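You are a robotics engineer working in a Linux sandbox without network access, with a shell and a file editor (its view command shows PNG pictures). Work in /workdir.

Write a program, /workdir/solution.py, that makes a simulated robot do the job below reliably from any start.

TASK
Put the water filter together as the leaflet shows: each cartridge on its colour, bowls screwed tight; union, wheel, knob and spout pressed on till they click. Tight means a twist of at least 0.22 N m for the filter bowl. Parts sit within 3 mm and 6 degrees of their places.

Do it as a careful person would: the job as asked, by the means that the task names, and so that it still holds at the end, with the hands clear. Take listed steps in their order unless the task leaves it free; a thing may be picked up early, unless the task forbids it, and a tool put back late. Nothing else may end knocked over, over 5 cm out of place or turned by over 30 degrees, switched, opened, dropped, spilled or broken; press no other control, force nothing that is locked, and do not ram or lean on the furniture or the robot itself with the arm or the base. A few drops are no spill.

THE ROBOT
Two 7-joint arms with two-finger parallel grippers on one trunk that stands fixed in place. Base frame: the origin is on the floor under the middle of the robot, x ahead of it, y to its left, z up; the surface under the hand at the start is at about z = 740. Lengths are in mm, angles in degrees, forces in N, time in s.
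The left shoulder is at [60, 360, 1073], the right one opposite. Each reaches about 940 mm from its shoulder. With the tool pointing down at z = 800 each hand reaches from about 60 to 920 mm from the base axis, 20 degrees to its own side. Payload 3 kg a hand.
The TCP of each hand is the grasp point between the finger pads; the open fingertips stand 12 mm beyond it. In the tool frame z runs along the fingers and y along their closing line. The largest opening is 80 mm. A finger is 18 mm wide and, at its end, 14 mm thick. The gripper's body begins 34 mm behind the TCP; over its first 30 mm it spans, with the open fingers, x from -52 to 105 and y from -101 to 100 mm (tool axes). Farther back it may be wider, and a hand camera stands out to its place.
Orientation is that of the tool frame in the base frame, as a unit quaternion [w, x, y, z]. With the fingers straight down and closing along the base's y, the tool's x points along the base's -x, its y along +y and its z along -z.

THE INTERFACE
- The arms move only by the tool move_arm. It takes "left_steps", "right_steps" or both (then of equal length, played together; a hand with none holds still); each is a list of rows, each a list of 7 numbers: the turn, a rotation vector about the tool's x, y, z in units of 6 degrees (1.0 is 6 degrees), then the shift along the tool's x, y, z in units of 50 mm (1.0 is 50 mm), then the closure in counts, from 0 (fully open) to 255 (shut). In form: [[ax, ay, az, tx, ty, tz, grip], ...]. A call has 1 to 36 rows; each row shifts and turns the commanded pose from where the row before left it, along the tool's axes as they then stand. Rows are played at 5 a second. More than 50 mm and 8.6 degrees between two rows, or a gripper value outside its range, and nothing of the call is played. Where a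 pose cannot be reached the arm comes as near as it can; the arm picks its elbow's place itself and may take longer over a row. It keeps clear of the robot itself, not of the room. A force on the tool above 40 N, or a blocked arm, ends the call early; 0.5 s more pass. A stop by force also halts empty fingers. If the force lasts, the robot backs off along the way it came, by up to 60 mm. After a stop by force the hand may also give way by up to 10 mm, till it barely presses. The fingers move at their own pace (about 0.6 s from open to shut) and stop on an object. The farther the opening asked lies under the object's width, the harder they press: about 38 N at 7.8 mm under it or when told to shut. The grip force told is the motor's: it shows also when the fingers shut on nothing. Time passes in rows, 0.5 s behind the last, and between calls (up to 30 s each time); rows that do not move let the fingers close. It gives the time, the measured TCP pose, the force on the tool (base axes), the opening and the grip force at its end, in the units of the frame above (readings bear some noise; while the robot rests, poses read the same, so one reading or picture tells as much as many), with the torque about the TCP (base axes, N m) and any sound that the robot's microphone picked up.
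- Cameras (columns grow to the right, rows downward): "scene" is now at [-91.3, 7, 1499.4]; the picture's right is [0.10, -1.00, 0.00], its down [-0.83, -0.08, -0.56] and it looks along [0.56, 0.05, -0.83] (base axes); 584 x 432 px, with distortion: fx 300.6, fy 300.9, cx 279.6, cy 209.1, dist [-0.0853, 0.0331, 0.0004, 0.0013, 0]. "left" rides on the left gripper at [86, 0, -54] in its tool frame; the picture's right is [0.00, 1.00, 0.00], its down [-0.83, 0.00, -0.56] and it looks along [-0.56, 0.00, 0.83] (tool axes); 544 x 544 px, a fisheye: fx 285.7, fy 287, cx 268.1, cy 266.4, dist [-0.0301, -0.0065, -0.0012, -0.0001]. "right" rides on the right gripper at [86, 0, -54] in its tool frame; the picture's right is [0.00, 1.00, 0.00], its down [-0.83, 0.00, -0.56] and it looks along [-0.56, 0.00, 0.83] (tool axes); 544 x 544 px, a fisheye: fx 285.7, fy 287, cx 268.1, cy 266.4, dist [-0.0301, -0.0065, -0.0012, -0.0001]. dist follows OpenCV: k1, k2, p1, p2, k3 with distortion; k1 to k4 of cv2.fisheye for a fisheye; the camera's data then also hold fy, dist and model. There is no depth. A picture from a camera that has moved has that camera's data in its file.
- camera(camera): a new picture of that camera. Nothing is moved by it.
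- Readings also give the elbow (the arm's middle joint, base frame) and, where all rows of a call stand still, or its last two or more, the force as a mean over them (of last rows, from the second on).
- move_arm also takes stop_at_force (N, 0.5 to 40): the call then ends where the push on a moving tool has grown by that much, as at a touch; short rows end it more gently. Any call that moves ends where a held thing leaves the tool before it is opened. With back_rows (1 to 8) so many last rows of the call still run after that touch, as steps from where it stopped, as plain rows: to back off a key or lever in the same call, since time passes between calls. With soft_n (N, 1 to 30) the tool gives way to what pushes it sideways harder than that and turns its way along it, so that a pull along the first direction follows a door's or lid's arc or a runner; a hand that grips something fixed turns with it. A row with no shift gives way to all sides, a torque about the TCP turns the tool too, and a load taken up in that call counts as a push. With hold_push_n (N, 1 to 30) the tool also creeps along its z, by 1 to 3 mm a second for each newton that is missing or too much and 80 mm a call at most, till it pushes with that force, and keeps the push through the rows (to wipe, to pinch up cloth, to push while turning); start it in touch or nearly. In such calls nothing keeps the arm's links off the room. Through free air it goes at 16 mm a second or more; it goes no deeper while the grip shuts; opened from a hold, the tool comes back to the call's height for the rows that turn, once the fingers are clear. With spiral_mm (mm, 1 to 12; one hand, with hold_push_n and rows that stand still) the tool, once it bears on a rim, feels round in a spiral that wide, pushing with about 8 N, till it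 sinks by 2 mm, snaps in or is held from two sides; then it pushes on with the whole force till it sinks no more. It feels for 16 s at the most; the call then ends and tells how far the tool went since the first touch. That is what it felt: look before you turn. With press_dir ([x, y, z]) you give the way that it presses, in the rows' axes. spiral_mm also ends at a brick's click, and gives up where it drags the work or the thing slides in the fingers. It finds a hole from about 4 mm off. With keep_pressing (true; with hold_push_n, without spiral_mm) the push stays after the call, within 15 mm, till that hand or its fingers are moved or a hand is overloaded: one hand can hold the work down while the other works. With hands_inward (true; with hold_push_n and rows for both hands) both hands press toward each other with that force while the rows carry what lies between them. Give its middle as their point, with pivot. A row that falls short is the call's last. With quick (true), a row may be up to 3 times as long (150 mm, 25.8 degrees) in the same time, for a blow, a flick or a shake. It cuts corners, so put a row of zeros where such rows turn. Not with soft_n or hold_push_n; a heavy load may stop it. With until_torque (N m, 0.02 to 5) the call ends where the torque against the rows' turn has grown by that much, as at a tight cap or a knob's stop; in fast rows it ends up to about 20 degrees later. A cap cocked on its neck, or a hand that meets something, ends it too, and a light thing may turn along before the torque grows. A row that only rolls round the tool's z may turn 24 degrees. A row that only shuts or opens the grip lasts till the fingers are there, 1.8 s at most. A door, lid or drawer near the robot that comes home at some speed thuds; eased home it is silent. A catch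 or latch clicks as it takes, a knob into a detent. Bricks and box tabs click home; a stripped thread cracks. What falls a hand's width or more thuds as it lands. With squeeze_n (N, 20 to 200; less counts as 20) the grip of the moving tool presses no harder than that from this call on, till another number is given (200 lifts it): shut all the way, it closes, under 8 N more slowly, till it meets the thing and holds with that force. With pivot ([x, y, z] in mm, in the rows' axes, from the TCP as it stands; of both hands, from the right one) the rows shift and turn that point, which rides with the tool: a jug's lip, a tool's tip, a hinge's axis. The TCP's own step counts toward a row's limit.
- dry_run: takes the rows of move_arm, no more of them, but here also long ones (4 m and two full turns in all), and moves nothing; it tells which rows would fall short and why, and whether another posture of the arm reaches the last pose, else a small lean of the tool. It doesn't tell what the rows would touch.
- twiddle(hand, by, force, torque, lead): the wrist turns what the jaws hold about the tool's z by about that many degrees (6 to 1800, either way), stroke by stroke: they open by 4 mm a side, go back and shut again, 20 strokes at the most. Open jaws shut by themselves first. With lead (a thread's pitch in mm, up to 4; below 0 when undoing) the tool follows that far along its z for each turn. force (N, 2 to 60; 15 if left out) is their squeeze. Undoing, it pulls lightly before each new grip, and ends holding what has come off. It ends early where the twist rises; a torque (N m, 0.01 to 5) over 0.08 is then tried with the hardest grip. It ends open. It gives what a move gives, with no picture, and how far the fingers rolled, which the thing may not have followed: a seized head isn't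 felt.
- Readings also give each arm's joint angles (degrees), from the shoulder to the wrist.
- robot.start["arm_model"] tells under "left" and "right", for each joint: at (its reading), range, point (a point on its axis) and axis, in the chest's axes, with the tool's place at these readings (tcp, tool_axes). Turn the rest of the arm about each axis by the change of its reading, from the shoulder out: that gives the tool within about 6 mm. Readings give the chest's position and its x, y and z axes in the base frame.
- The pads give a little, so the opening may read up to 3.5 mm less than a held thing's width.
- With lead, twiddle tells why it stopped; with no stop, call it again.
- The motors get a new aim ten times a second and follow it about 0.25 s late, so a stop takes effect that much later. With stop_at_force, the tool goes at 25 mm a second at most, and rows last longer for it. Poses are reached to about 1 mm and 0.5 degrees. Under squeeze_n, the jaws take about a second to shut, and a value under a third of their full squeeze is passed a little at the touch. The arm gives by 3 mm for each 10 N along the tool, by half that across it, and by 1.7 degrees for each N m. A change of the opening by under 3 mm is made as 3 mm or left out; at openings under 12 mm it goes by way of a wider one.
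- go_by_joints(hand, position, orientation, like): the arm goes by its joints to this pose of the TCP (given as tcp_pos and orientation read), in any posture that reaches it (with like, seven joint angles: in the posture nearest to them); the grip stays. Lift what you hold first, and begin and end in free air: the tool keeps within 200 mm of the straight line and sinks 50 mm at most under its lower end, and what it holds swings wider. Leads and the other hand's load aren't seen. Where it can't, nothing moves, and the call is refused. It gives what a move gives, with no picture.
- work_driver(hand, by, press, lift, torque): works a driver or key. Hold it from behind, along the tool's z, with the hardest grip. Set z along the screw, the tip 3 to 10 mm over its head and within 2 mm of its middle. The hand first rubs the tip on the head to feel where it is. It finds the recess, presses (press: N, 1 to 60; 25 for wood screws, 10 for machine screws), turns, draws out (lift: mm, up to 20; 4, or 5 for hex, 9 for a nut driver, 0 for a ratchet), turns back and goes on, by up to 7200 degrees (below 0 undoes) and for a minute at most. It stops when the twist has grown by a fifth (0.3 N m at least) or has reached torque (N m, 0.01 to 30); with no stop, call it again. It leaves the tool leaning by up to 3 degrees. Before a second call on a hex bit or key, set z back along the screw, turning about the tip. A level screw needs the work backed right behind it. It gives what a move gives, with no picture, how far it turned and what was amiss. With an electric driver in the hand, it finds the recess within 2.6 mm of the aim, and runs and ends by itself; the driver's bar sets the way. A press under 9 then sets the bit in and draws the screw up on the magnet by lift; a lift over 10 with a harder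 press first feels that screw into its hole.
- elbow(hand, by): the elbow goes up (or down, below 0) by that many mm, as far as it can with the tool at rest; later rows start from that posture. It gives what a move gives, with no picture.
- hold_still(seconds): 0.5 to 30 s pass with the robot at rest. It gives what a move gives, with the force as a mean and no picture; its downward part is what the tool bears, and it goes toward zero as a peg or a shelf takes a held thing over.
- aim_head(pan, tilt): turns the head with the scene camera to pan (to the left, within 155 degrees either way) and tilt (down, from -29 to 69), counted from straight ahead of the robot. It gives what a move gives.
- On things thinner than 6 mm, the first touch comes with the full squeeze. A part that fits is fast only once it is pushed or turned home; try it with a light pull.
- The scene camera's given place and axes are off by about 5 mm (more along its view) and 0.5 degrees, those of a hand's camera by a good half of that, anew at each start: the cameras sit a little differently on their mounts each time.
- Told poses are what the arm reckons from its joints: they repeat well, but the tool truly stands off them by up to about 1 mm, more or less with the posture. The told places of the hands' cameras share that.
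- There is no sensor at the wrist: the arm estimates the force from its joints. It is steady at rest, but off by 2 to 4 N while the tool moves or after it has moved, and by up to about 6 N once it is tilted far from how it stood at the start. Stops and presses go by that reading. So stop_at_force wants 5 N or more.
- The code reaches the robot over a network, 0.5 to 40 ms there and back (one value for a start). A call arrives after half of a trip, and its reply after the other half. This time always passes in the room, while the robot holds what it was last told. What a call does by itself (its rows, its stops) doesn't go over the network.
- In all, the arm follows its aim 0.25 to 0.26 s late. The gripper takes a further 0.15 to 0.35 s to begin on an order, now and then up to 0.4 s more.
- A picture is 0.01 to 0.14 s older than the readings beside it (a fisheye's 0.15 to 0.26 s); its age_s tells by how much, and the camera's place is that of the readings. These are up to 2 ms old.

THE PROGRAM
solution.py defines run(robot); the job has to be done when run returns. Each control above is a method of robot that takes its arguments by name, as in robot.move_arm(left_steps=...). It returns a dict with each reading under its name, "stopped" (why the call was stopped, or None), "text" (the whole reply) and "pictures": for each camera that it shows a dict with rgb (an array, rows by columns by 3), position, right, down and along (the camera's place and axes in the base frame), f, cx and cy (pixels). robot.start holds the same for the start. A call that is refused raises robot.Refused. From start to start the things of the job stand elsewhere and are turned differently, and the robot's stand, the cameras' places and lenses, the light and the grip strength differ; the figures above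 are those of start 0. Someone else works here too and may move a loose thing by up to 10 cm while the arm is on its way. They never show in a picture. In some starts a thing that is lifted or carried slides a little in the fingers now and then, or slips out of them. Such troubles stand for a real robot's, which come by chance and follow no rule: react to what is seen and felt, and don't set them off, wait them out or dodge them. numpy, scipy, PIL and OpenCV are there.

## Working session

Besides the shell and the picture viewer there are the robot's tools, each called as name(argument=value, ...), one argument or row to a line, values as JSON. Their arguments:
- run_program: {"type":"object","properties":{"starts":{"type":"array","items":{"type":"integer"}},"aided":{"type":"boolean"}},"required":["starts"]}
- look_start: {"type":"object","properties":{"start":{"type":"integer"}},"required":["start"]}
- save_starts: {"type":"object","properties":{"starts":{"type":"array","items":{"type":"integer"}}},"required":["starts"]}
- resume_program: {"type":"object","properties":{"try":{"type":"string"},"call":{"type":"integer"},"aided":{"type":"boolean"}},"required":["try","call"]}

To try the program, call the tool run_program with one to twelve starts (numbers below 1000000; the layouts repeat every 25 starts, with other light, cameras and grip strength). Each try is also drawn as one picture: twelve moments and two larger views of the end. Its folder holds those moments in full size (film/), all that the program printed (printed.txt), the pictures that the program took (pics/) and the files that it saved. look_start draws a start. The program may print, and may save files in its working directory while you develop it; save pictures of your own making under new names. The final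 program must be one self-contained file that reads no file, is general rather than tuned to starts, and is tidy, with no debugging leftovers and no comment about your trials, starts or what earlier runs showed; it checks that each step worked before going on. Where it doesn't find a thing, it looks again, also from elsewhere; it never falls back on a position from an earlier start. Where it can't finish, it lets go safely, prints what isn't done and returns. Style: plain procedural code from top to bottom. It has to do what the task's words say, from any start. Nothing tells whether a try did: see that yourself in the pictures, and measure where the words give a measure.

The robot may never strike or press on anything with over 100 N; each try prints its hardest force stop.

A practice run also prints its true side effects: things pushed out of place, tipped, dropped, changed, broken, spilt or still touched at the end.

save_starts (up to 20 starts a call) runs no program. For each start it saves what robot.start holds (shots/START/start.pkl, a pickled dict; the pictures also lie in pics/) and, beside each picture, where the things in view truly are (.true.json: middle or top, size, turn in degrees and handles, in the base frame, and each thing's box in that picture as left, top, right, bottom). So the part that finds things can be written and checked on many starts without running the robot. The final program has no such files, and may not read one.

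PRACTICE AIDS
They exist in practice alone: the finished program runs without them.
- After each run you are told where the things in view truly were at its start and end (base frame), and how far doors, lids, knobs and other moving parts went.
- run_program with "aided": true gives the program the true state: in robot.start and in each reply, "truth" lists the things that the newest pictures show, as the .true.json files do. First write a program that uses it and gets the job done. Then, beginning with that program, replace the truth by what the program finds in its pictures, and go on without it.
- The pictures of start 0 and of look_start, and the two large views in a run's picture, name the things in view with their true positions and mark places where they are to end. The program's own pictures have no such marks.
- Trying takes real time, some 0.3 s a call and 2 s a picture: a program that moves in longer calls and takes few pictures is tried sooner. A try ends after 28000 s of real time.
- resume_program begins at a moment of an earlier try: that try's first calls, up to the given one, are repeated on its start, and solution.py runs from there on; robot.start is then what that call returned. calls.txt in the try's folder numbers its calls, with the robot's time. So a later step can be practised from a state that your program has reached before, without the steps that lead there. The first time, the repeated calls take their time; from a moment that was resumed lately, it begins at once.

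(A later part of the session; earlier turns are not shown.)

```bash
cd /workdir; cat src/10_geometry.py src/20_shapes.py src/30_kit.py
```

```text
import itertools

import cv2
import numpy as np
from scipy import ndimage
from scipy.optimize import least_squares
from scipy.spatial.transform import Rotation

# ---------------------------------------------------------------------------
# Geometry. A pose is a 4 x 4 matrix; lengths are in mm, angles in degrees.
# ---------------------------------------------------------------------------

X, Y, Z = np.eye(3)
DOWN = np.diag([-1.0, 1.0, -1.0])
RANDOM = np.random.default_rng(0)


def unit(v):
    v = np.asarray(v, float)
    return v / (np.linalg.norm(v, axis=-1, keepdims=True) + 1e-12)


def turn(vector):
    return Rotation.from_rotvec(np.asarray(vector, float), degrees=True).as_matrix()


def turn_vector(rotation):
    return Rotation.from_matrix(rotation).as_rotvec(degrees=True)


def angle_between(a, b):
    return np.degrees(np.arccos(np.clip(unit(a) @ unit(b), -1, 1)))


def turn_onto(a, b):
    """The shortest rotation that takes direction a to direction b."""
    axis = np.cross(a, b)
    if np.linalg.norm(axis) < 1e-9:
        axis = np.cross(a, [0.3, 0.5, 0.8])
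    return turn(unit(axis) * angle_between(a, b))


def heading(v):
    return np.degrees(np.arctan2(v[1], v[0]))


def wrap(angle):
    return (angle + 180) % 360 - 180


def pose_of(place=(0, 0, 0), rotation=np.eye(3)):
    pose = np.eye(4)
    pose[:3, :3], pose[:3, 3] = rotation, place
    return pose


def inverse(pose):
    return pose_of(-pose[:3, :3].T @ pose[:3, 3], pose[:3, :3].T)


def apply(pose, points):
    return np.asarray(points, float) @ pose[:3, :3].T + pose[:3, 3]


def shifted(pose, by):
    return pose_of(pose[:3, 3] + by, pose[:3, :3])


def nudged(pose, twist, about):
    """The pose shifted by twist[:3] and turned by twist[3:] about a point."""
    rotation = turn(twist[3:])
    return pose_of(about + twist[:3] + rotation @ (pose[:3, 3] - about), rotation @ pose[:3, :3])


def grid(*axes):
    return np.stack(np.meshgrid(*axes, indexing="ij"), -1)


# ---------------------------------------------------------------------------
# Shapes: turned profiles and boxes, each face with a paint.
# ---------------------------------------------------------------------------

PAINTS = ["white", "red", "green", "blue", "orange", "cream", "black", "grey", "metal", "mat", "wood", "glass"]
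PAINT = {name: k for k, name in enumerate(PAINTS)}


def lathe(paint, profile, at=(0, 0, 0), axis=Z):
    """Faces of a profile of (radius, height[, paint from here on]) points, walked with the solid on the left."""
    faces = []
    for a, b in zip(profile, profile[1:]):
        paint = a[2] if len(a) > 2 else paint
        faces.append([*at, *unit(axis), a[0], a[1], b[0], b[1], PAINT[paint]])
    return faces


def pipe(paint, path, radius):
    return [lathe(paint, [(radius, 0), (radius, np.linalg.norm(b - a))], a, b - a) for a, b in zip(path, path[1:])]


def face_normal(face):
    return unit([face[9] - face[7], face[6] - face[8]])


def ring_of(face, radius, spacing, least):
    """Unit vectors all round a face's axis."""
    count = max(least, int(2 * np.pi * radius / spacing))
    angles = (np.arange(count) + 0.5) * 2 * np.pi / count
    across = turn_onto(Z, face[3:6])
    return np.outer(np.cos(angles), across[:, 0]) + np.outer(np.sin(angles), across[:, 1])


def make_shape(lathes, boxes=(), spacing=2.5):
    """Gathers what seeing and planning need: faces, boxes, rim points, flank points and points on the skin."""
    rims, flanks, skin = [], [], []
    for faces in map(np.array, lathes):
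        closed = np.allclose(faces[0, 6:8], faces[-1, 8:10])
        for a, b in zip(faces, np.roll(faces, -1, 0) if closed else faces[1:]):
            na, nb, out = face_normal(a), face_normal(b), ring_of(a, a[8], spacing, 14)
            convex = na[0] * nb[1] - na[1] * nb[0] > 0
            crease = a[10] != b[10] or (convex and na @ nb < 0.6)
            if a[8] > 0 and (crease or convex):
                rims.append(np.column_stack([a[:3] + a[9] * a[3:6] + a[8] * out, np.cross(a[3:6], out),
                                             na[0] * out + na[1] * a[3:6], nb[0] * out + nb[1] * a[3:6],
                                             np.full(len(out), crease)]))
        for face in faces:
            normal, length = face_normal(face), np.linalg.norm(face[8:10] - face[6:8])
            count = max(1, round(length / spacing))
            for k in range(count):
                radius, height = face[6:8] + (face[8:10] - face[6:8]) * (k + 0.5) / count
                if normal[0] > 0.9 and length > 2:
                    flanks.append([*face[:6], radius, height, *normal])
                out = ring_of(face, radius, 1.6 * spacing, 5)
                skin.append(np.column_stack([face[:3] + height * face[3:6] + radius * out,
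                                             normal[0] * out + normal[1] * face[3:6], np.full(len(out), face[10])]))
    for low, high, paint in boxes:
        top = grid(*[np.linspace(a, b, int((b - a) / 7) + 2) for a, b in zip(low[:2], high[:2])], [high[2]])
        skin.append(np.array([[*point, *Z, PAINT[paint]] for point in top.reshape(-1, 3)]))
    skin = np.vstack(skin)
    middle = (skin[:, :3].min(0) + skin[:, :3].max(0)) / 2
    return {"faces": np.array(sum(lathes, [])).reshape(-1, 11), "boxes": list(boxes), "skin": skin,
            "rims": np.vstack(rims + [np.zeros((0, 13))]), "flanks": np.array(flanks).reshape(-1, 10),
            "middle": middle, "radius": np.linalg.norm(skin[:, :3] - middle, axis=1).max() + 2}


def cast(shape, eye, rays):
    """Distance to, and paint of, the first opaque face along each ray; all in the shape's own frame."""
    faces = shape["faces"][shape["faces"][:, 10] != PAINT["glass"]]
    offset, axis = eye - faces[:, :3], faces[:, 3:6]
    r0, z0, r1, z1 = faces[:, 6:10].T
    height, climb, outward = (offset * axis).sum(1), rays @ axis.T, rays @ offset.T
    flat = np.abs(z1 - z0) < 1e-6
    slope = (r1 - r0) / np.where(flat, 1, z1 - z0)
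    radius = r0 + slope * (height - z0)
    a, b, c = 1 - climb ** 2, outward - height * climb, (offset ** 2).sum(1) - height ** 2
    with np.errstate(all="ignore"):
        t = (z0 - height) / climb
        reached = a * t * t + 2 * b * t + c
        best = np.where(flat & (t > 0) & ((reached - r0 ** 2) * (reached - r1 ** 2) <= 0), t, np.inf)
        a, b, c = a - (slope * climb) ** 2, b - radius * slope * climb, c - radius ** 2
        root = np.sqrt(b * b - a * c)
        for t in ((-b - root) / a, (-b + root) / a):
            z = height + t * climb
            best = np.where(~flat & (t > 0) & ((z - z0) * (z - z1) <= 0) & (t < best), t, best)
        paints = list(faces[:, 10])
        for low, high, paint in shape["boxes"]:
            t0, t1 = (low - eye) / rays, (high - eye) / rays
            near, far = np.minimum(t0, t1).max(1), np.maximum(t0, t1).min(1)
            best = np.column_stack([best, np.where((near < far) & (near > 0), near, np.inf)])
            paints.append(PAINT[paint])
    distance = best.min(1)
    return distance, np.where(np.isfinite(distance), np.array(paints, int)[best.argmin(1)], -1)


def cast_all(things, eye, rays):
    """The same for several (shape, pose) pairs, in the base frame."""
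    distance, paint = np.full(len(rays), np.inf), np.full(len(rays), -1)
    for shape, pose in things:
        near = np.flatnonzero(np.linalg.norm(np.cross(rays, apply(pose, shape["middle"]) - eye), axis=1) < shape["radius"])
        if len(near):
            d, p = cast(shape, apply(inverse(pose), eye), rays[near] @ pose[:3, :3])
            first = d < distance[near]
            distance[near[first]], paint[near[first]] = d[first], p[first]
    return distance, paint


def outline(shape, eye):
    """Points and tangents of the edges that a shape shows to an eye, in its own frame."""
    rims, flanks = shape["rims"], shape["flanks"]
    first, second = (((eye - rims[:, :3]) * rims[:, k:k + 3]).sum(1) > 0 for k in (6, 9))
    rims = rims[(first != second) | (first & (rims[:, 12] > 0))]
    origin, axis, (radius, height, outward, upward) = flanks[:, :3], flanks[:, 3:6], flanks[:, 6:].T
    eye_height = ((eye - origin) * axis).sum(1)
    toward = eye - origin - eye_height[:, None] * axis
    cosine = (radius * outward - upward * (eye_height - height)) / (np.linalg.norm(toward, axis=1) * outward + 1e-9)
    shown = np.abs(cosine) < 0.9
    points, tangents = [rims[:, :3]], [rims[:, 3:6]]
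    for side in (-1, 1):
        sine = side * np.sqrt(np.clip(1 - cosine ** 2, 0, 1))
        out = cosine[:, None] * unit(toward) + sine[:, None] * np.cross(axis, unit(toward))
        points.append((origin + height[:, None] * axis + radius[:, None] * out)[shown])
        tangents.append((outward[:, None] * axis - upward[:, None] * out)[shown])
    return np.vstack(points), np.vstack(tangents)


# ---------------------------------------------------------------------------
# The kit. Each part stands along its z, with its origin under its middle.
# ---------------------------------------------------------------------------

TABLE = 740.0
TRAY_TOP = TABLE + 8
PLATE = 35.2
NECKS = [(-92, 30), (0, 30), (92, 30)]
INLET, WHEEL_PIN, KNOB_PIN, SOCKET = (-123.9, -42), (-46, -42), (46, -42), (123.9, -42)
CARTRIDGES = ["cream", "black", "orange"]


def box(low, high, paint):
    return np.array(low, float), np.array(high, float), paint


def base_shape():
    flush, lathes = PLATE + 0.1, []
    for (x, y), paint in zip(NECKS, CARTRIDGES):
        lathes.append(lathe("white", [(24.35, PLATE), (24.35, 53.2), (20.4, 53.2), (20.4, flush, paint), (6, flush),
                                      (6, 58), (3.4, 60.6), (0, 60.6)], (x, y, 0)))
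        lathes.append(lathe("white", [(7, flush), (5.8, flush, paint), (0, flush)], (x - 8, y - 40, 0)))
    lathes.append(lathe("white", [(18, PLATE), (16.7, PLATE, "red"), (16.7, 46.6), (12.95, 46.6, "white"), (12.95, 57.2),
                                  (7.3, 57.2), (7.3, PLATE)], (*INLET, 0)))
    for pin, paint in ((WHEEL_PIN, "green"), (KNOB_PIN, "blue")):
        lathes.append(lathe("white", [(12, PLATE), (10.85, PLATE, paint), (10.85, 40.85), (3.85, 40.85, "grey"),
                                      (3.85, 51.7), (0, 51.7)], (*pin, 0)))
    lathes.append(lathe("metal", [(11.6, PLATE), (11.6, 60), (6.85, 60), (6.85, PLATE)], (*SOCKET, 0)))
    return make_shape(lathes, [box((-150, -70, 0), (150, 70, PLATE - 0.1), "white")])


def cap(paint, radius, height, chamfer):
    return lathe(paint, [(0, 0), (radius, 0), (radius, height - chamfer), (radius - chamfer, height), (0, height)])


def cartridge_shape(paint):
    return make_shape([lathe(paint, [(7.5, 0), (18.5, 0), (18.5, 1.4, "white"), (18.5, 7.4, paint), (18.5, 77.6, "white"),
                                     (18.5, 83.6, paint), (18.5, 85), (7.5, 85), (7.5, 0)])])


def spout_shape():
    rise = [(0, -26 + 26 * np.cos(a), 98 + 26 * np.sin(a)) for a in np.radians(np.arange(0, 91, 15))]
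    fall = [(0, -51 + 15 * np.cos(a), 109 + 15 * np.sin(a)) for a in np.radians(np.arange(90, 181, 22.5))]
    foot = lathe("metal", [(0, 0), (5.5, 0), (5.5, 20), (8.5, 20), (8.5, 24), (5.5, 24)])
    return make_shape([foot] + pipe("metal", np.array([(0, 0, 24), *rise, *fall, (0, -66, 86)]), 5.4))


SHAPES = {
    "base": base_shape(),
    "seal": make_shape([lathe("black", [(25.2, 0), (29.1, 0), (29.1, 4.9), (25.2, 4.9), (25.2, 0)])]),
    **{paint: cartridge_shape(paint) for paint in CARTRIDGES},
    "disc": make_shape([lathe("grey", [(0, 0), (6, 0), (6, 12.5), (21, 12.5), (21, 20.5), (19.5, 22), (0, 22)])]),
    "bowl": make_shape([lathe("blue", [(25.6, 0), (28.4, 0), (28.4, 18), (25.6, 18), (25.6, 0)]),
                        lathe("glass", [(28.5, 18), (28.5, 93)]),
                        lathe("blue", [(0, 93), (28.4, 93), (28.4, 98.5), (17.2, 98.5), (17.2, 114.4), (0, 114.4)])]),
    "strainer": make_shape([lathe("metal", [(0, 0), (6.9, 0), (6.9, 33), (0, 33)])]),
    "union": make_shape([cap("red", 16.9, 31.5, 2.8),
                         lathe("red", [(5.4, 16), (5.4, 26), (4.4, 34), (0, 34)], (0, 0, 23), -X)]),
    "wheel": make_shape([cap("green", 15.9, 17, 1.5)]),
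    "knob": make_shape([cap("blue", 12.6, 22, 1.5)]),
    "spout": spout_shape(),
}


def hand_boxes(width):
    """The gripper in its tool frame: fingers first, then body, connector, camera and wrist."""
    half = width / 2
    fingers = [box((-9, half, -6), (9, half + 14, 12), "black"), box((-10.5, half + 5, -14), (10.5, half + 20, -6), "white"),
               box((-10.5, half + 10, -35), (10.5, half + 27, -14), "white")]
    fingers += [box((low[0], -high[1], low[2]), (high[0], -low[1], high[2]), paint) for low, high, paint in fingers]
    return fingers + [box((-20, -102, -60), (20, 102, -34), "white"), box((-27, -102, -115), (27, 102, -60), "white"),
                      box((-54, -18, -80), (-20, 18, -43), "black"), box((70, -18, -84), (109, 18, -47), "black"),
                      box((27, -8, -100), (80, 8, -68), "black"), box((-46, -46, -270), (46, 46, -100), "white"),
                      box((-85, -85, -162), (0, 0, -116), "white")]
```

```bash
cd /workdir; cat src/40_camera.py dev/lib.py
```

```text
# ---------------------------------------------------------------------------
# Pictures, and fitting a shape to the edges in them.
# ---------------------------------------------------------------------------

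def project(view, points):
    x, y, z = np.moveaxis(apply(inverse(view["pose"]), points), -1, 0)
    k = view["dist"]
    if view["model"] == "fisheye":
        radius = np.hypot(x, y) + 1e-9
        angle = np.minimum(np.arctan2(radius, z), 1.5)
        s = angle * angle
        scale = angle * (1 + s * (k[0] + s * (k[1] + s * (k[2] + s * k[3])))) / radius
        x, y = x * scale, y * scale
    else:
        x, y = x / np.maximum(z, 1), y / np.maximum(z, 1)
        s = x * x + y * y
        scale = 1 + s * (k[0] + s * (k[1] + s * k[4]))
        x, y = x * scale + 2 * k[2] * x * y + k[3] * (s + 2 * x * x), y * scale + k[2] * (s + 2 * y * y) + 2 * k[3] * x * y
    return np.stack([x * view["f"] + view["cx"], y * view["fy"] + view["cy"]], -1)


def lookup(image, pixels):
    """The image's values at (column, row) places, interpolated; zero outside it."""
    flat = np.asarray(pixels, np.float32).reshape(-1, 2)
    padded = np.zeros((len(flat) // 1024 + 1, 1024, 2), np.float32)
    padded.reshape(-1, 2)[:len(flat)] = flat
    values = cv2.remap(image, padded, None, cv2.INTER_LINEAR)
    return values.reshape(-1, *image.shape[2:])[:len(flat)].reshape(*np.shape(pixels)[:-1], *image.shape[2:])


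def add_edges(view):
    """Adds the colour gradient, and the edge direction as a doubled angle whose length saturates at 1."""
    image = cv2.GaussianBlur(view["rgb"].astype(np.float32), (0, 0), 1.0)
    gx, gy = (cv2.Scharr(image, -1, dx, 1 - dx) / 32 for dx in (1, 0))
    xx, xy, yy = (gx * gx).sum(2), (gx * gy).sum(2), (gy * gy).sum(2)
    view["faint"] = 2.0 + 0.025 * image.mean(2)
    view["gx"], view["gy"] = gx, gy
    view["edges"] = np.dstack([xx - yy, 2 * xy]) / (xx + yy + 2 * view["faint"] ** 2)[..., None]


def seen_edges(shape, pose, view, others):
    """Those edge points of a shape that nothing hides in a view: place, pixel and the pixel's normal."""
    eye = view["pose"][:3, 3]
    points, tangents = outline(shape, apply(inverse(pose), eye))
    points, tangents = apply(pose, points), tangents @ pose[:3, :3].T
    pixels = project(view, points)
    along = project(view, points + 0.1 * tangents) - pixels
    normals = unit(along)[:, ::-1] * [1, -1]
    reach = np.linalg.norm(points - eye, axis=1)
    shown = (lookup(view["clear"], pixels) > 0.99) & (np.linalg.norm(along, axis=1) * reach > 0.03 * view["f"])
    sideways = unit(np.cross(tangents, points - eye)) * 0.15
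    free = [cast_all([(shape, pose), *others], eye, unit(points + side * sideways - eye))[0] > reach - 1.5 for side in (-1, 1)]
    shown &= free[0] | free[1]
    return points[shown], pixels[shown], normals[shown]


def pixel_motion(view, points, about, freedom):
    """How far the points' pixels move for one unit of each freedom (rows of shift and turn)."""
    moves = freedom[:, None, :3] + np.cross(np.radians(freedom[:, None, 3:]), points - about)
    return (project(view, points + 0.01 * moves) - project(view, points)) * 100


def nearest_edges(view, pixels, normals, reach):
    """How far along each normal the picture's edge lies, and how clear it is (0 to 1)."""
    steps = np.arange(-reach - 1, reach + 1.01, 0.5)
    line = pixels[:, None] + steps[:, None] * normals[:, None]
    along = normals[:, None, ::-1] * [1, -1]
    slope = sum(lookup(view["gx"], line + k * along) * normals[:, None, :1]
                + lookup(view["gy"], line + k * along) * normals[:, None, 1:] for k in (-1.2, 0, 1.2)) / 3
    strength = np.linalg.norm(slope, axis=2)
    left, middle, right = strength[:, :-2], strength[:, 1:-1], strength[:, 2:]
    clearness = middle ** 2 / (middle ** 2 + 2 * lookup(view["faint"], pixels)[:, None] ** 2)
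    rating = np.where((middle >= left) & (middle > right), clearness * np.exp(-0.5 * (steps[1:-1] / reach * 1.5) ** 2), 0)
    pick = np.arange(len(pixels)), rating.argmax(1)
    between = 0.25 * (left - right)[pick] / np.minimum((left - 2 * middle + right)[pick], -1e-6)
    found = rating[pick] > 0
    return np.where(found, steps[1:-1][pick[1]] + between, 0), np.where(found, clearness[pick], 0)


def search_pose(shape, pose, views, freedom, others):
    """Tries many poses within about two units of each freedom and keeps the one that lies best on edges."""
    about, groups = apply(pose, shape["middle"]), []
    for view in views:
        points, pixels, normals = seen_edges(shape, pose, view, others)
        keep = RANDOM.permutation(len(points))[:max(60, 300 // len(views))]
        doubled = np.column_stack([normals[:, 0] ** 2 - normals[:, 1] ** 2, 2 * normals[:, 0] * normals[:, 1]])
        groups.append((view["edges"], pixels[keep], doubled[keep], pixel_motion(view, points[keep], about, freedom)))
    total = sum(len(group[1]) for group in groups) + 1e-9
    best = np.zeros((1, len(freedom)))
    for spread, count in ((1.0, 1000), (0.4, 500), (0.2, 400), (0.08, 300)):
        tries = np.vstack([best, best[RANDOM.integers(len(best), size=count)] + RANDOM.normal(0, spread, (count, len(freedom)))])
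        score = sum((lookup(edges, pixels + np.tensordot(tries, motion, 1)) * doubled).sum((1, 2))
                    for edges, pixels, doubled, motion in groups) / total - 0.004 * (tries ** 2).sum(1)
        best = tries[np.argsort(-score)[:int(16 * spread) + 3]]
    return nudged(pose, best[0] @ freedom, about)


def refine_pose(shape, pose, views, freedom, others=()):
    """Draws the shape's edges onto the nearest ones in the pictures; gives the pose and the share that matched."""
    gone, matched = np.zeros(len(freedom)), 0.0
    for reach in (2.5, 2.0, 1.5, 1.5):
        about, rows = apply(pose, shape["middle"]), []
        for view in views:
            points, pixels, normals = seen_edges(shape, pose, view, others)
            if len(points):
                motion = (pixel_motion(view, points, about, freedom) * normals).sum(2).T
                rows.append(np.column_stack([motion, *nearest_edges(view, pixels, normals, reach)]))
        if sum(map(len, rows)) < 12:
            return pose, 0.0
        rows = np.vstack(rows)
        motion, gap, clearness, step = rows[:, :-2], rows[:, -2], rows[:, -1], np.zeros(len(freedom))
        for _ in range(5):
            weight = clearness / (1 + ((gap - motion @ step) / (0.4 * reach)) ** 2) ** 2
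            step = np.linalg.solve((motion.T * weight) @ motion + 2 * np.eye(len(step)), (motion.T * weight) @ gap - 2 * gone)
        gone += step
        pose = nudged(pose, step @ freedom, about)
        matched = np.mean(clearness * (np.abs(gap - motion @ step) < 1.0))
    return pose, matched


def fit_pose(shape, pose, views, freedom, others=()):
    return refine_pose(shape, search_pose(shape, pose, views, freedom, others), views, freedom, others)


def freedoms(shift=(0, 0, 0), tilt=(0, 0, 0), axes=np.eye(3)):
    """Rows of shift and turn along the given axes, each as large as the doubt in that direction."""
    rows = [[*(size * axis), 0, 0, 0] for size, axis in zip(shift, axes.T) if size]
    return np.array(rows + [[0, 0, 0, *(size * axis)] for size, axis in zip(tilt, axes.T) if size])


# development access to the program's parts
import glob, json, sys, pickle
from PIL import Image
for _f in sorted(glob.glob('/workdir/src/[0-9]*.py')):
    exec(compile(open(_f).read(), _f, 'exec'), globals())
CAM_NOM = pose_of([86,0,-54], np.array([[0,1,0],[-.8265,0,-.563],[-.563,0,.8265]]).T)
def loadview(path, fix=np.eye(4)):
    p = json.load(open(path.replace('.png','.json')))
    v = dict(p); v['rgb'] = np.array(Image.open(path).convert('RGB')); v['name']=path.split('/')[-1]
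    R = Rotation.from_matrix(np.array([p['right'],p['down'],p['along']]).T).as_matrix()
    v['told'] = pose_of(p['position'], R); v['pose'] = v['told'] @ fix
    h,w = v['rgb'].shape[:2]; yy,xx = np.mgrid[:h,:w]
    if p['model']=='fisheye':
        c = (np.hypot(xx-p['cx'],yy-p['cy'])<285)&(yy<440)&~((yy>335)&(np.abs(np.abs(xx-p['cx'])-150)<70))
    else: c = np.ones((h,w),bool)
    c[:3]=0;c[:,:3]=0;c[:,-3:]=0
    v['clear'] = c.astype(np.float32); add_edges(v)
    return v
def overlay(view, things, box=None, sc=4, size=None):
    pts=[seen_edges(s,p,view,[t for t in things if t[1] is not p])[1] for s,p in things]
    pts=np.vstack(pts)
    if box is None:
        if not len(pts): return np.zeros((size or 10,size or 10,3),np.uint8)
        lo,hi=pts.min(0)-10,pts.max(0)+10
        if size: m=(lo+hi)/2; r=(hi-lo).max()/2; lo,hi=m-r,m+r
        box=(*lo,*hi)
    if size: sc=size/(box[2]-box[0])
    W,H=(size,size) if size else (int((box[2]-box[0])*sc),int((box[3]-box[1])*sc))
    M=np.array([[sc,0,-box[0]*sc],[0,sc,-box[1]*sc]])
    im=cv2.warpAffine(view['rgb'],M,(W,H),flags=cv2.INTER_CUBIC)
    for p in pts: cv2.circle(im,tuple(int(x) for x in np.round((p-box[:2])*sc*16)),14,(0,255,255),-1,cv2.LINE_AA,4)
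    cv2.putText(im,view.get('name',''),(2,10),0,.35,(255,255,0),1)
    return im
def mosaic(ims, cols, out='/workdir/pics/a.png'):
    w=max(i.shape[1] for i in ims);h=max(i.shape[0] for i in ims)
    W=np.zeros((h*((len(ims)+cols-1)//cols),w*min(cols,len(ims)),3),np.uint8)
    for k,i in enumerate(ims): W[(k//cols)*h:(k//cols)*h+i.shape[0],(k%cols)*w:(k%cols)*w+i.shape[1]]=i
    Image.fromarray(W).save(out)
def pstr(p): return f"{p[:3,3].round(2)} z={p[:3,2].round(3)} yaw={heading(p[:3,0]):.2f}"
np.set_printoptions(suppress=True, linewidth=170)
```

```bash
cd /workdir; cat dev/exp0.py; cat solution.py; cat dev/t_ba.py
```

```text
# experiment helpers
import sys; sys.path.insert(0,'/workdir/dev')
from lib import *
S={'grip':{'left':0,'right':0},'fix':{'left':np.eye(4),'right':np.eye(4)}}
LOG=open('log.txt','a')
def log(*a): print(*a,file=LOG,flush=True)
def call(name,**kw):
    r=getattr(S['robot'],name)(**kw); S['r']=r; return r
def tool(h):
    q=S['r'][h+'_orientation']; return pose_of(S['r'][h+'_tcp_pos'],Rotation.from_quat([*q[1:],q[0]]).as_matrix())
def rows_to(a,b,grip,mm=40,deg=8):
    rv=turn_vector(a[:3,:3].T@b[:3,:3]); d=b[:3,3]-a[:3,3]
    n=max(1,int(np.ceil(max(np.linalg.norm(d)/mm,np.linalg.norm(rv)/deg)))); rows=[]
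    for i in range(n):
        R=a[:3,:3]@turn(rv*i/n); rows.append([float(x) for x in (*(rv/n/6),*(R.T@d/n/50),grip)])
    return rows
def extra(r): return {k:v for k,v in r.items() if not k.startswith(('left_','right_','chest','head','left j','right j')) and k not in('text','pictures','truth','time_s','stopped')}
def go(h,*goals,mm=40,deg=8,rest=0,tag='',**kw):
    a=tool(h); rows=[]
    for b in goals: rows+=rows_to(a,b,S['grip'][h],mm,deg); a=b
    rows+=[[0]*6+[S['grip'][h]]]*rest
    for i in range(0,len(rows),36):
        r=call('move_arm',**{h+'_steps':rows[i:i+36]},**kw)
        if r['stopped']: break
    p=tool(h)
    if tag or r['stopped']: log(tag,h,'at',p[:3,3].round(1),'err',(p[:3,3]-b[:3,3]).round(1),'F',r[h+'_wrist_force'],'T',r[h+'_wrist_torque'],'w',r[h+'_width'],r[h+'_grasp_force'],'t',r['time_s'],r['stopped'],extra(r))
    return r
def grip(h,w,**kw):
    S['grip'][h]=float(np.clip(255*(1-w/80),0,255)); return go(h,tool(h),rest=2,tag=f'grip{w}',**kw)
def hand_shape(w): return {'faces':np.zeros((0,11)),'boxes':hand_boxes(w+0)[:7],'middle':np.zeros(3),'radius':1e4}
def look(h):
    r=S['robot'].camera(camera=h); p=r['pictures'][h]; v=dict(p)
    v['told']=pose_of(p['position'],Rotation.from_matrix(np.array([p['right'],p['down'],p['along']]).T).as_matrix()); v['pose']=v['told']@S['fix'][h]
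    yy,xx=np.mgrid[:544,:544]; c=(np.hypot(xx-p['cx'],yy-p['cy'])<285); c[:3]=0;c[:,:3]=0;c[:,-3:]=0; v['clear']=c.astype(np.float32)
    v['tool']=tool(h); v['hand']=(hand_shape(S['r'][h+'_width']),v['tool']); add_edges(v); v['name']=h; return v
def tp(p,yaw=0,tilt=0): return pose_of(p,turn(Z*yaw)@turn(Y*tilt)@DOWN)
def campose(c,yaw=0,tilt=0):
    R=tp(c,yaw,tilt)[:3,:3]; return pose_of(np.array(c)-R@[86,0,-54],R)
def truth(name):
    return [t for t in S['robot'].start['truth'] if t['name']==name]
def calibrate(h,B,yaws):
    import t_he
    V=[];P=[]
    for yaw in yaws:
        go(h,campose(B[:3,3]+turn(Z*yaw)@[-70,0,240],yaw,10),rest=4); v=look(h)
        p,m=fit_pose(SHAPES['base'],B,[v],freedoms((3,3,3),(.5,.5,.7)),[v['hand']]); V.append(v);P.append(p)
    import io,contextlib
    with contextlib.redirect_stdout(LOG): S['fix'][h]=t_he.solve(V,P)
    for v in V: v['pose']=v['told']@S['fix'][h]
    return fit_pose(SHAPES['base'],B,V,freedoms((2,2,0),(0,0,1)))[0]
def save(n='state'): pickle.dump({k:v for k,v in S.items() if k not in('robot','r')},open(f'/workdir/dev/{n}.pkl','wb'))
def begin(robot,n=None):
    if n: S.update(pickle.load(open(f'/workdir/dev/{n}.pkl','rb')))
    S['robot']=robot; S['r']=robot.start
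def snap(v,things,name): Image.fromarray(overlay(v,things,size=400)).save(name+'.png')
def measure(h,kind,guess,yaw=0,free=None,dist=140):
    c=apply(guess,SHAPES[kind]['middle']); top=apply(guess,SHAPES[kind]['skin'][:,:3])[:,2].max()
    cp=campose([*(c[:2]-turn(Z*yaw)[:2,0]*25),top+dist],yaw)
    t=tool(h); zz=max(t[2,3],cp[2,3],910)
    go(h,pose_of([*t[:2,3],zz],t[:3,:3]),pose_of([*cp[:2,3],zz],cp[:3,:3]),cp,rest=4); v=look(h)
    p,m=fit_pose(SHAPES[kind],guess,[v],freedoms((2,2,0)) if free is None else free,[v['hand']]); log('measure',kind,pstr(p),round(m,2))
    return p
def inhand(h,kind,rel,tag):
    v=look(h); p,m=fit_pose(SHAPES[kind],v['tool']@rel,[v],freedoms((1,.4,1),(.5,1.5,0),v['tool'][:3,:3]),[v['hand']])
    d=inverse(rel)@inverse(v['tool'])@p; log('inhand',kind,'d(tool)',(rel[:3,:3]@d[:3,3]).round(2),(rel[:3,:3]@turn_vector(d[:3,:3])).round(2),round(m,2))
    snap(v,[(SHAPES[kind],p)],tag); return v,inverse(v['tool'])@p
def place_over(h,kind,rel,seat_in_base,lift,tag,yaw=0,tilt=0):
    # hover, measure base and part in one picture, return the tool's goal
    B=S['B']; seat=B@seat_in_base
    R=turn(Z*yaw)@turn_onto((turn(Z*0)@DOWN@rel[:3,:3])[:,2],Z)@DOWN; g=pose_of(seat[:3,3]-R@rel[:3,3],R)
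    t=tool(h); zz=max(t[2,3],g[2,3]+lift,S.get('safe',860)+abs(rel[2,3]))
    go(h,pose_of([*t[:2,3],zz],t[:3,:3]),pose_of([*g[:2,3],zz],R),shifted(g,Z*lift),rest=4,mm=30)
    v,rel2=inhand(h,kind,rel,tag)
    B2,m=fit_pose(SHAPES['base'],B,[v],freedoms((1,1,.3),(0,0,.3)),[v['hand'],(SHAPES[kind],v['tool']@rel2)]+S.get('on',[])); log('base',pstr(B2),round(m,2))
    S['B']=B2=pose_of([*B2[:2,3],740],B2[:3,:3]); seat=B2@seat_in_base
    return pose_of(seat[:3,3]-R@rel2[:3,3],R),rel2
def pick(h,kind,guess,dz,w0,w1,yaw=0,tilt=0,**kw):
    p=measure(h,kind,guess,yaw); grip(h,w0)
    g=tp(p[:3,3]+[0,0,dz],yaw,tilt); go(h,shifted(g,Z*45),shifted(g,Z*8)); go(h,g,mm=5,tag='down')
    grip(h,w1,**kw); rel=inverse(tool(h))@p
    go(h,shifted(g,Z*20),mm=6,tag='lift'); return rel
def lean_grasp(p,height,theta,up=1):
    a=p[:3,2]; y=unit(np.cross(Z,a)); d=-np.cross(a,y); d=d*np.sign(-d[2]); z=np.cos(np.radians(theta))*d-np.sin(np.radians(theta))*a
    x=np.cross(y,z)
    if x[2]*up<0: x,y=-x,-y
    return pose_of(apply(p,[0,0,height]),np.column_stack([x,y,z]))
def lying(c,head): a=np.array([np.cos(np.radians(head)),np.sin(np.radians(head)),0]); return pose_of(np.array(c)-57.2*a,turn_onto(Z,a))
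def joints(h): log('   joints',S['r'][h+'_joint angles'])
def rep(h,tag): r=S['r']; log(tag,tool(h)[:3,3].round(1),'F',r[h+'_wrist_force'],'T',r[h+'_wrist_torque'],'w',r[h+'_width'],r['time_s'],(r['stopped'] or '')[:90],{k:v for k,v in extra(r).items() if not k.startswith('stopped')})
def tr(h,*names):
    r=S['robot'].camera(camera=h); log('    ',[(t['name'],t['centre'],t['yaw'],t['tilt']) for t in r['truth'] if any(n in t['name'] for n in names)])
import sys; sys.path.insert(0,'/workdir/dev')
from exp0 import *
def run(robot):
    begin(robot,'state7'); B=S['B']; ims=[]
    def shot(box=(200,400,150,390)):
        go(h,tool(h),rest=2); v=look(h); ims.append(cv2.resize(v['rgb'][box[0]:box[1],box[2]:box[3]],(300,250))); return v
    def press(g,f=35):
        go(h,shifted(tool(h),Z*30)); grip(h,0); go(h,shifted(g,Z*6),rest=1)
        go(h,shifted(g,-Z*25),mm=2,stop_at_force=f); rep(h,'press'); go(h,shifted(tool(h),Z*40))
    by=heading(B[:3,0]); h='left'; S['safe']=900
    go(h,shifted(tool(h),Z*100))
    p=measure(h,'union',pose_of([341,457,748],turn(Z*109)),free=freedoms((4,4,0),(0,0,4)),yaw=0)
    p=measure(h,'union',p,free=freedoms((2,2,0),(0,0,4)),yaw=-71)
    uy=heading(p[:3,0]); grip(h,54)
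    g=tp(p[:3,3]+Z*31,uy-180); go(h,shifted(g,Z*40),shifted(g,Z*8)); go(h,g,mm=5,tag='down',stop_at_force=8); grip(h,0); rel=inverse(tool(h))@p
    go(h,shifted(g,Z*20),mm=6); go(h,shifted(g,Z*170),rest=3); v,rel=inhand(h,'union',rel,'u1'); shot()
    seat=B@pose_of([*INLET,46.6]); g=seat@inverse(rel); log('goal',pstr(g)); joints(h)
    g=tp(g[:3,3],by-180+360); mid=tp([380,150,960],-120)
    go(h,mid,pose_of([*g[:2,3],960],g[:3,:3]),shifted(g,Z*35),rest=4); joints(h); v=shot()
    B2,m=fit_pose(SHAPES['base'],B,[v],freedoms((1,1,.3),(0,0,.3)),[v['hand'],(SHAPES['union'],v['tool']@rel)]); log('base',pstr(B2),m)
    for f in (8,16,30):
        go(h,shifted(g,-Z*10),mm=2,stop_at_force=f); rep(h,f'union {f}'); log('   depth',(tool(h)[2,3]-g[2,3]).round(1))
    grip(h,54); press(pose_of(apply(B,[*INLET,46.6+31.5+12]),g[:3,:3])); tr(h,'union','strainer')
    go(h,pose_of([*g[:2,3],980],g[:3,:3]),mid,tp([480,330,1000]))
    h='right'; grip(h,30)
    p=pose_of([429.2,-335.6,750],turn(Y*-1.66)@turn(Z*-94.9))
    g=tp(apply(p,[0,-3,108]),-4.9); go(h,shifted(g,Z*120),shifted(g,Z*35),rest=3); shot(); go(h,g,mm=5,tag='down',stop_at_force=8); grip(h,0); shot()
    go(h,shifted(g,Z*60),mm=4,tag='lift'); go(h,shifted(g,Z*120),rest=3); shot()
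    go(h,tp([420,-110,990],0),rest=3)
    for c,yaw,tilt in (([420,190,990],-90,-25),([300,150,1010],-60,-20),([540,170,1000],-115,-25)):
        go('left',campose(c,yaw,tilt),rest=4,tag='side'); look('left')
    log('tool',tool(h).round(4).tolist())
    go('left',tp([480,330,1000]))
    mosaic(ims,4); save('state8')
from lib import *
def hand_of(v,w=80):
    T=v['told']@inverse(CAM_NOM)
    return ({'faces':np.zeros((0,11)),'boxes':hand_boxes(w)[:7],'middle':np.zeros(3),'radius':1e4},T)
def setup(V,x,keys):
    out=[]
    for v in V:
        u=dict(v); u['pose']=v['told']@pose_of(x[:3],turn(x[3:6])); u['dist']=list(v['dist'])
        for k,d in zip(keys,x[12:]):
            if k=='F': u['f']=v['f']*(1+d/100); u['fy']=v['fy']*(1+d/100)
            elif k=='k1': u['dist'][0]+=d/100
            elif k=='asp': u['fy']=u['fy']*(1+d/100)
            else: u[k]=v[k]+d
        out.append(u)
    return out
def bundle(V,B0,keys=(),zs=1.0,x0=None):
    sh=SHAPES['base']; x=np.zeros(12+len(keys))
    if x0 is not None: x[:12]=x0[:12]
    sig=np.r_[2,2,2.5,.3,.3,.3, 50,50,zs,.1,.1,5,[3]*len(keys)]
    for reach in (3,2,1.5,1.5):
        U=setup(V,x,keys); B=nudged(B0,x[6:12],B0[:3,3]); data=[]
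        for u in U:
            pts,px,n=seen_edges(sh,B,u,[hand_of(u)]); gap,cl=nearest_edges(u,px,n,reach)
            data.append((apply(inverse(B),pts),px+gap[:,None]*n,n,cl))
        def res(x):
            U=setup(V,x,keys); B=nudged(B0,x[6:12],B0[:3,3])
            return np.concatenate([((project(u,apply(B,d[0]))-d[1])*d[2]).sum(1)*d[3] for u,d in zip(U,data)]+[x/sig*1.0])
        s=least_squares(res,x,loss='cauchy',f_scale=.5); x=s.x
    r=res(x)[:-len(x)]
    print(keys,'x',x.round(2),'med',np.median(abs(r[r!=0])).round(3))
    return x,setup(V,x,keys),nudged(B0,x[6:12],B0[:3,3])
if __name__=='__main__':
  for st,B0 in ((1,pose_of([470,67,740],turn(Z*9))),(3,pose_of([530,81,740],turn(Z*160)))):
    for h in ('left','right'):
        V=[loadview(f) for f in sorted(glob.glob(f'../runs/012_start{st}/pics/*_{h}.png'))[1:19]]
        for v in V: yy,xx=np.mgrid[:544,:544]; v['clear']=((np.hypot(xx-v['cx'],yy-v['cy'])<285)&(yy>3)&(xx>3)&(xx<540)).astype(np.float32)
        P=[fit_pose(SHAPES['base'],B0,[v],freedoms((3,3,3),(.5,.5,.7)),[hand_of(v)])[0] for v in V]
        import t_he
        print(st,h); F=t_he.solve(V[:8],P[:8]); x0=np.r_[F[:3,3],turn_vector(F[:3,:3]),np.zeros(6)]
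        x,U,B=bundle(V,B0,x0=x0)
        for u in U:
            p,m=refine_pose(SHAPES['base'],B,[u],freedoms((2,2,2),(.5,.5,.5)),[hand_of(u)]); T=u['told']@inverse(CAM_NOM); 
            if h=='left': print('  ',T[:3,3].round(),(T[:3,:3].T@(p[:3,3]-B[:3,3])).round(2),(T[:3,:3].T@turn_vector(p[:3,:3]@B[:3,:3].T)).round(2),round(m,2))
        bundle(V,B0,('F',),x0=x);bundle(V,B0,('F','asp','cx','cy','k1'),x0=x)
```

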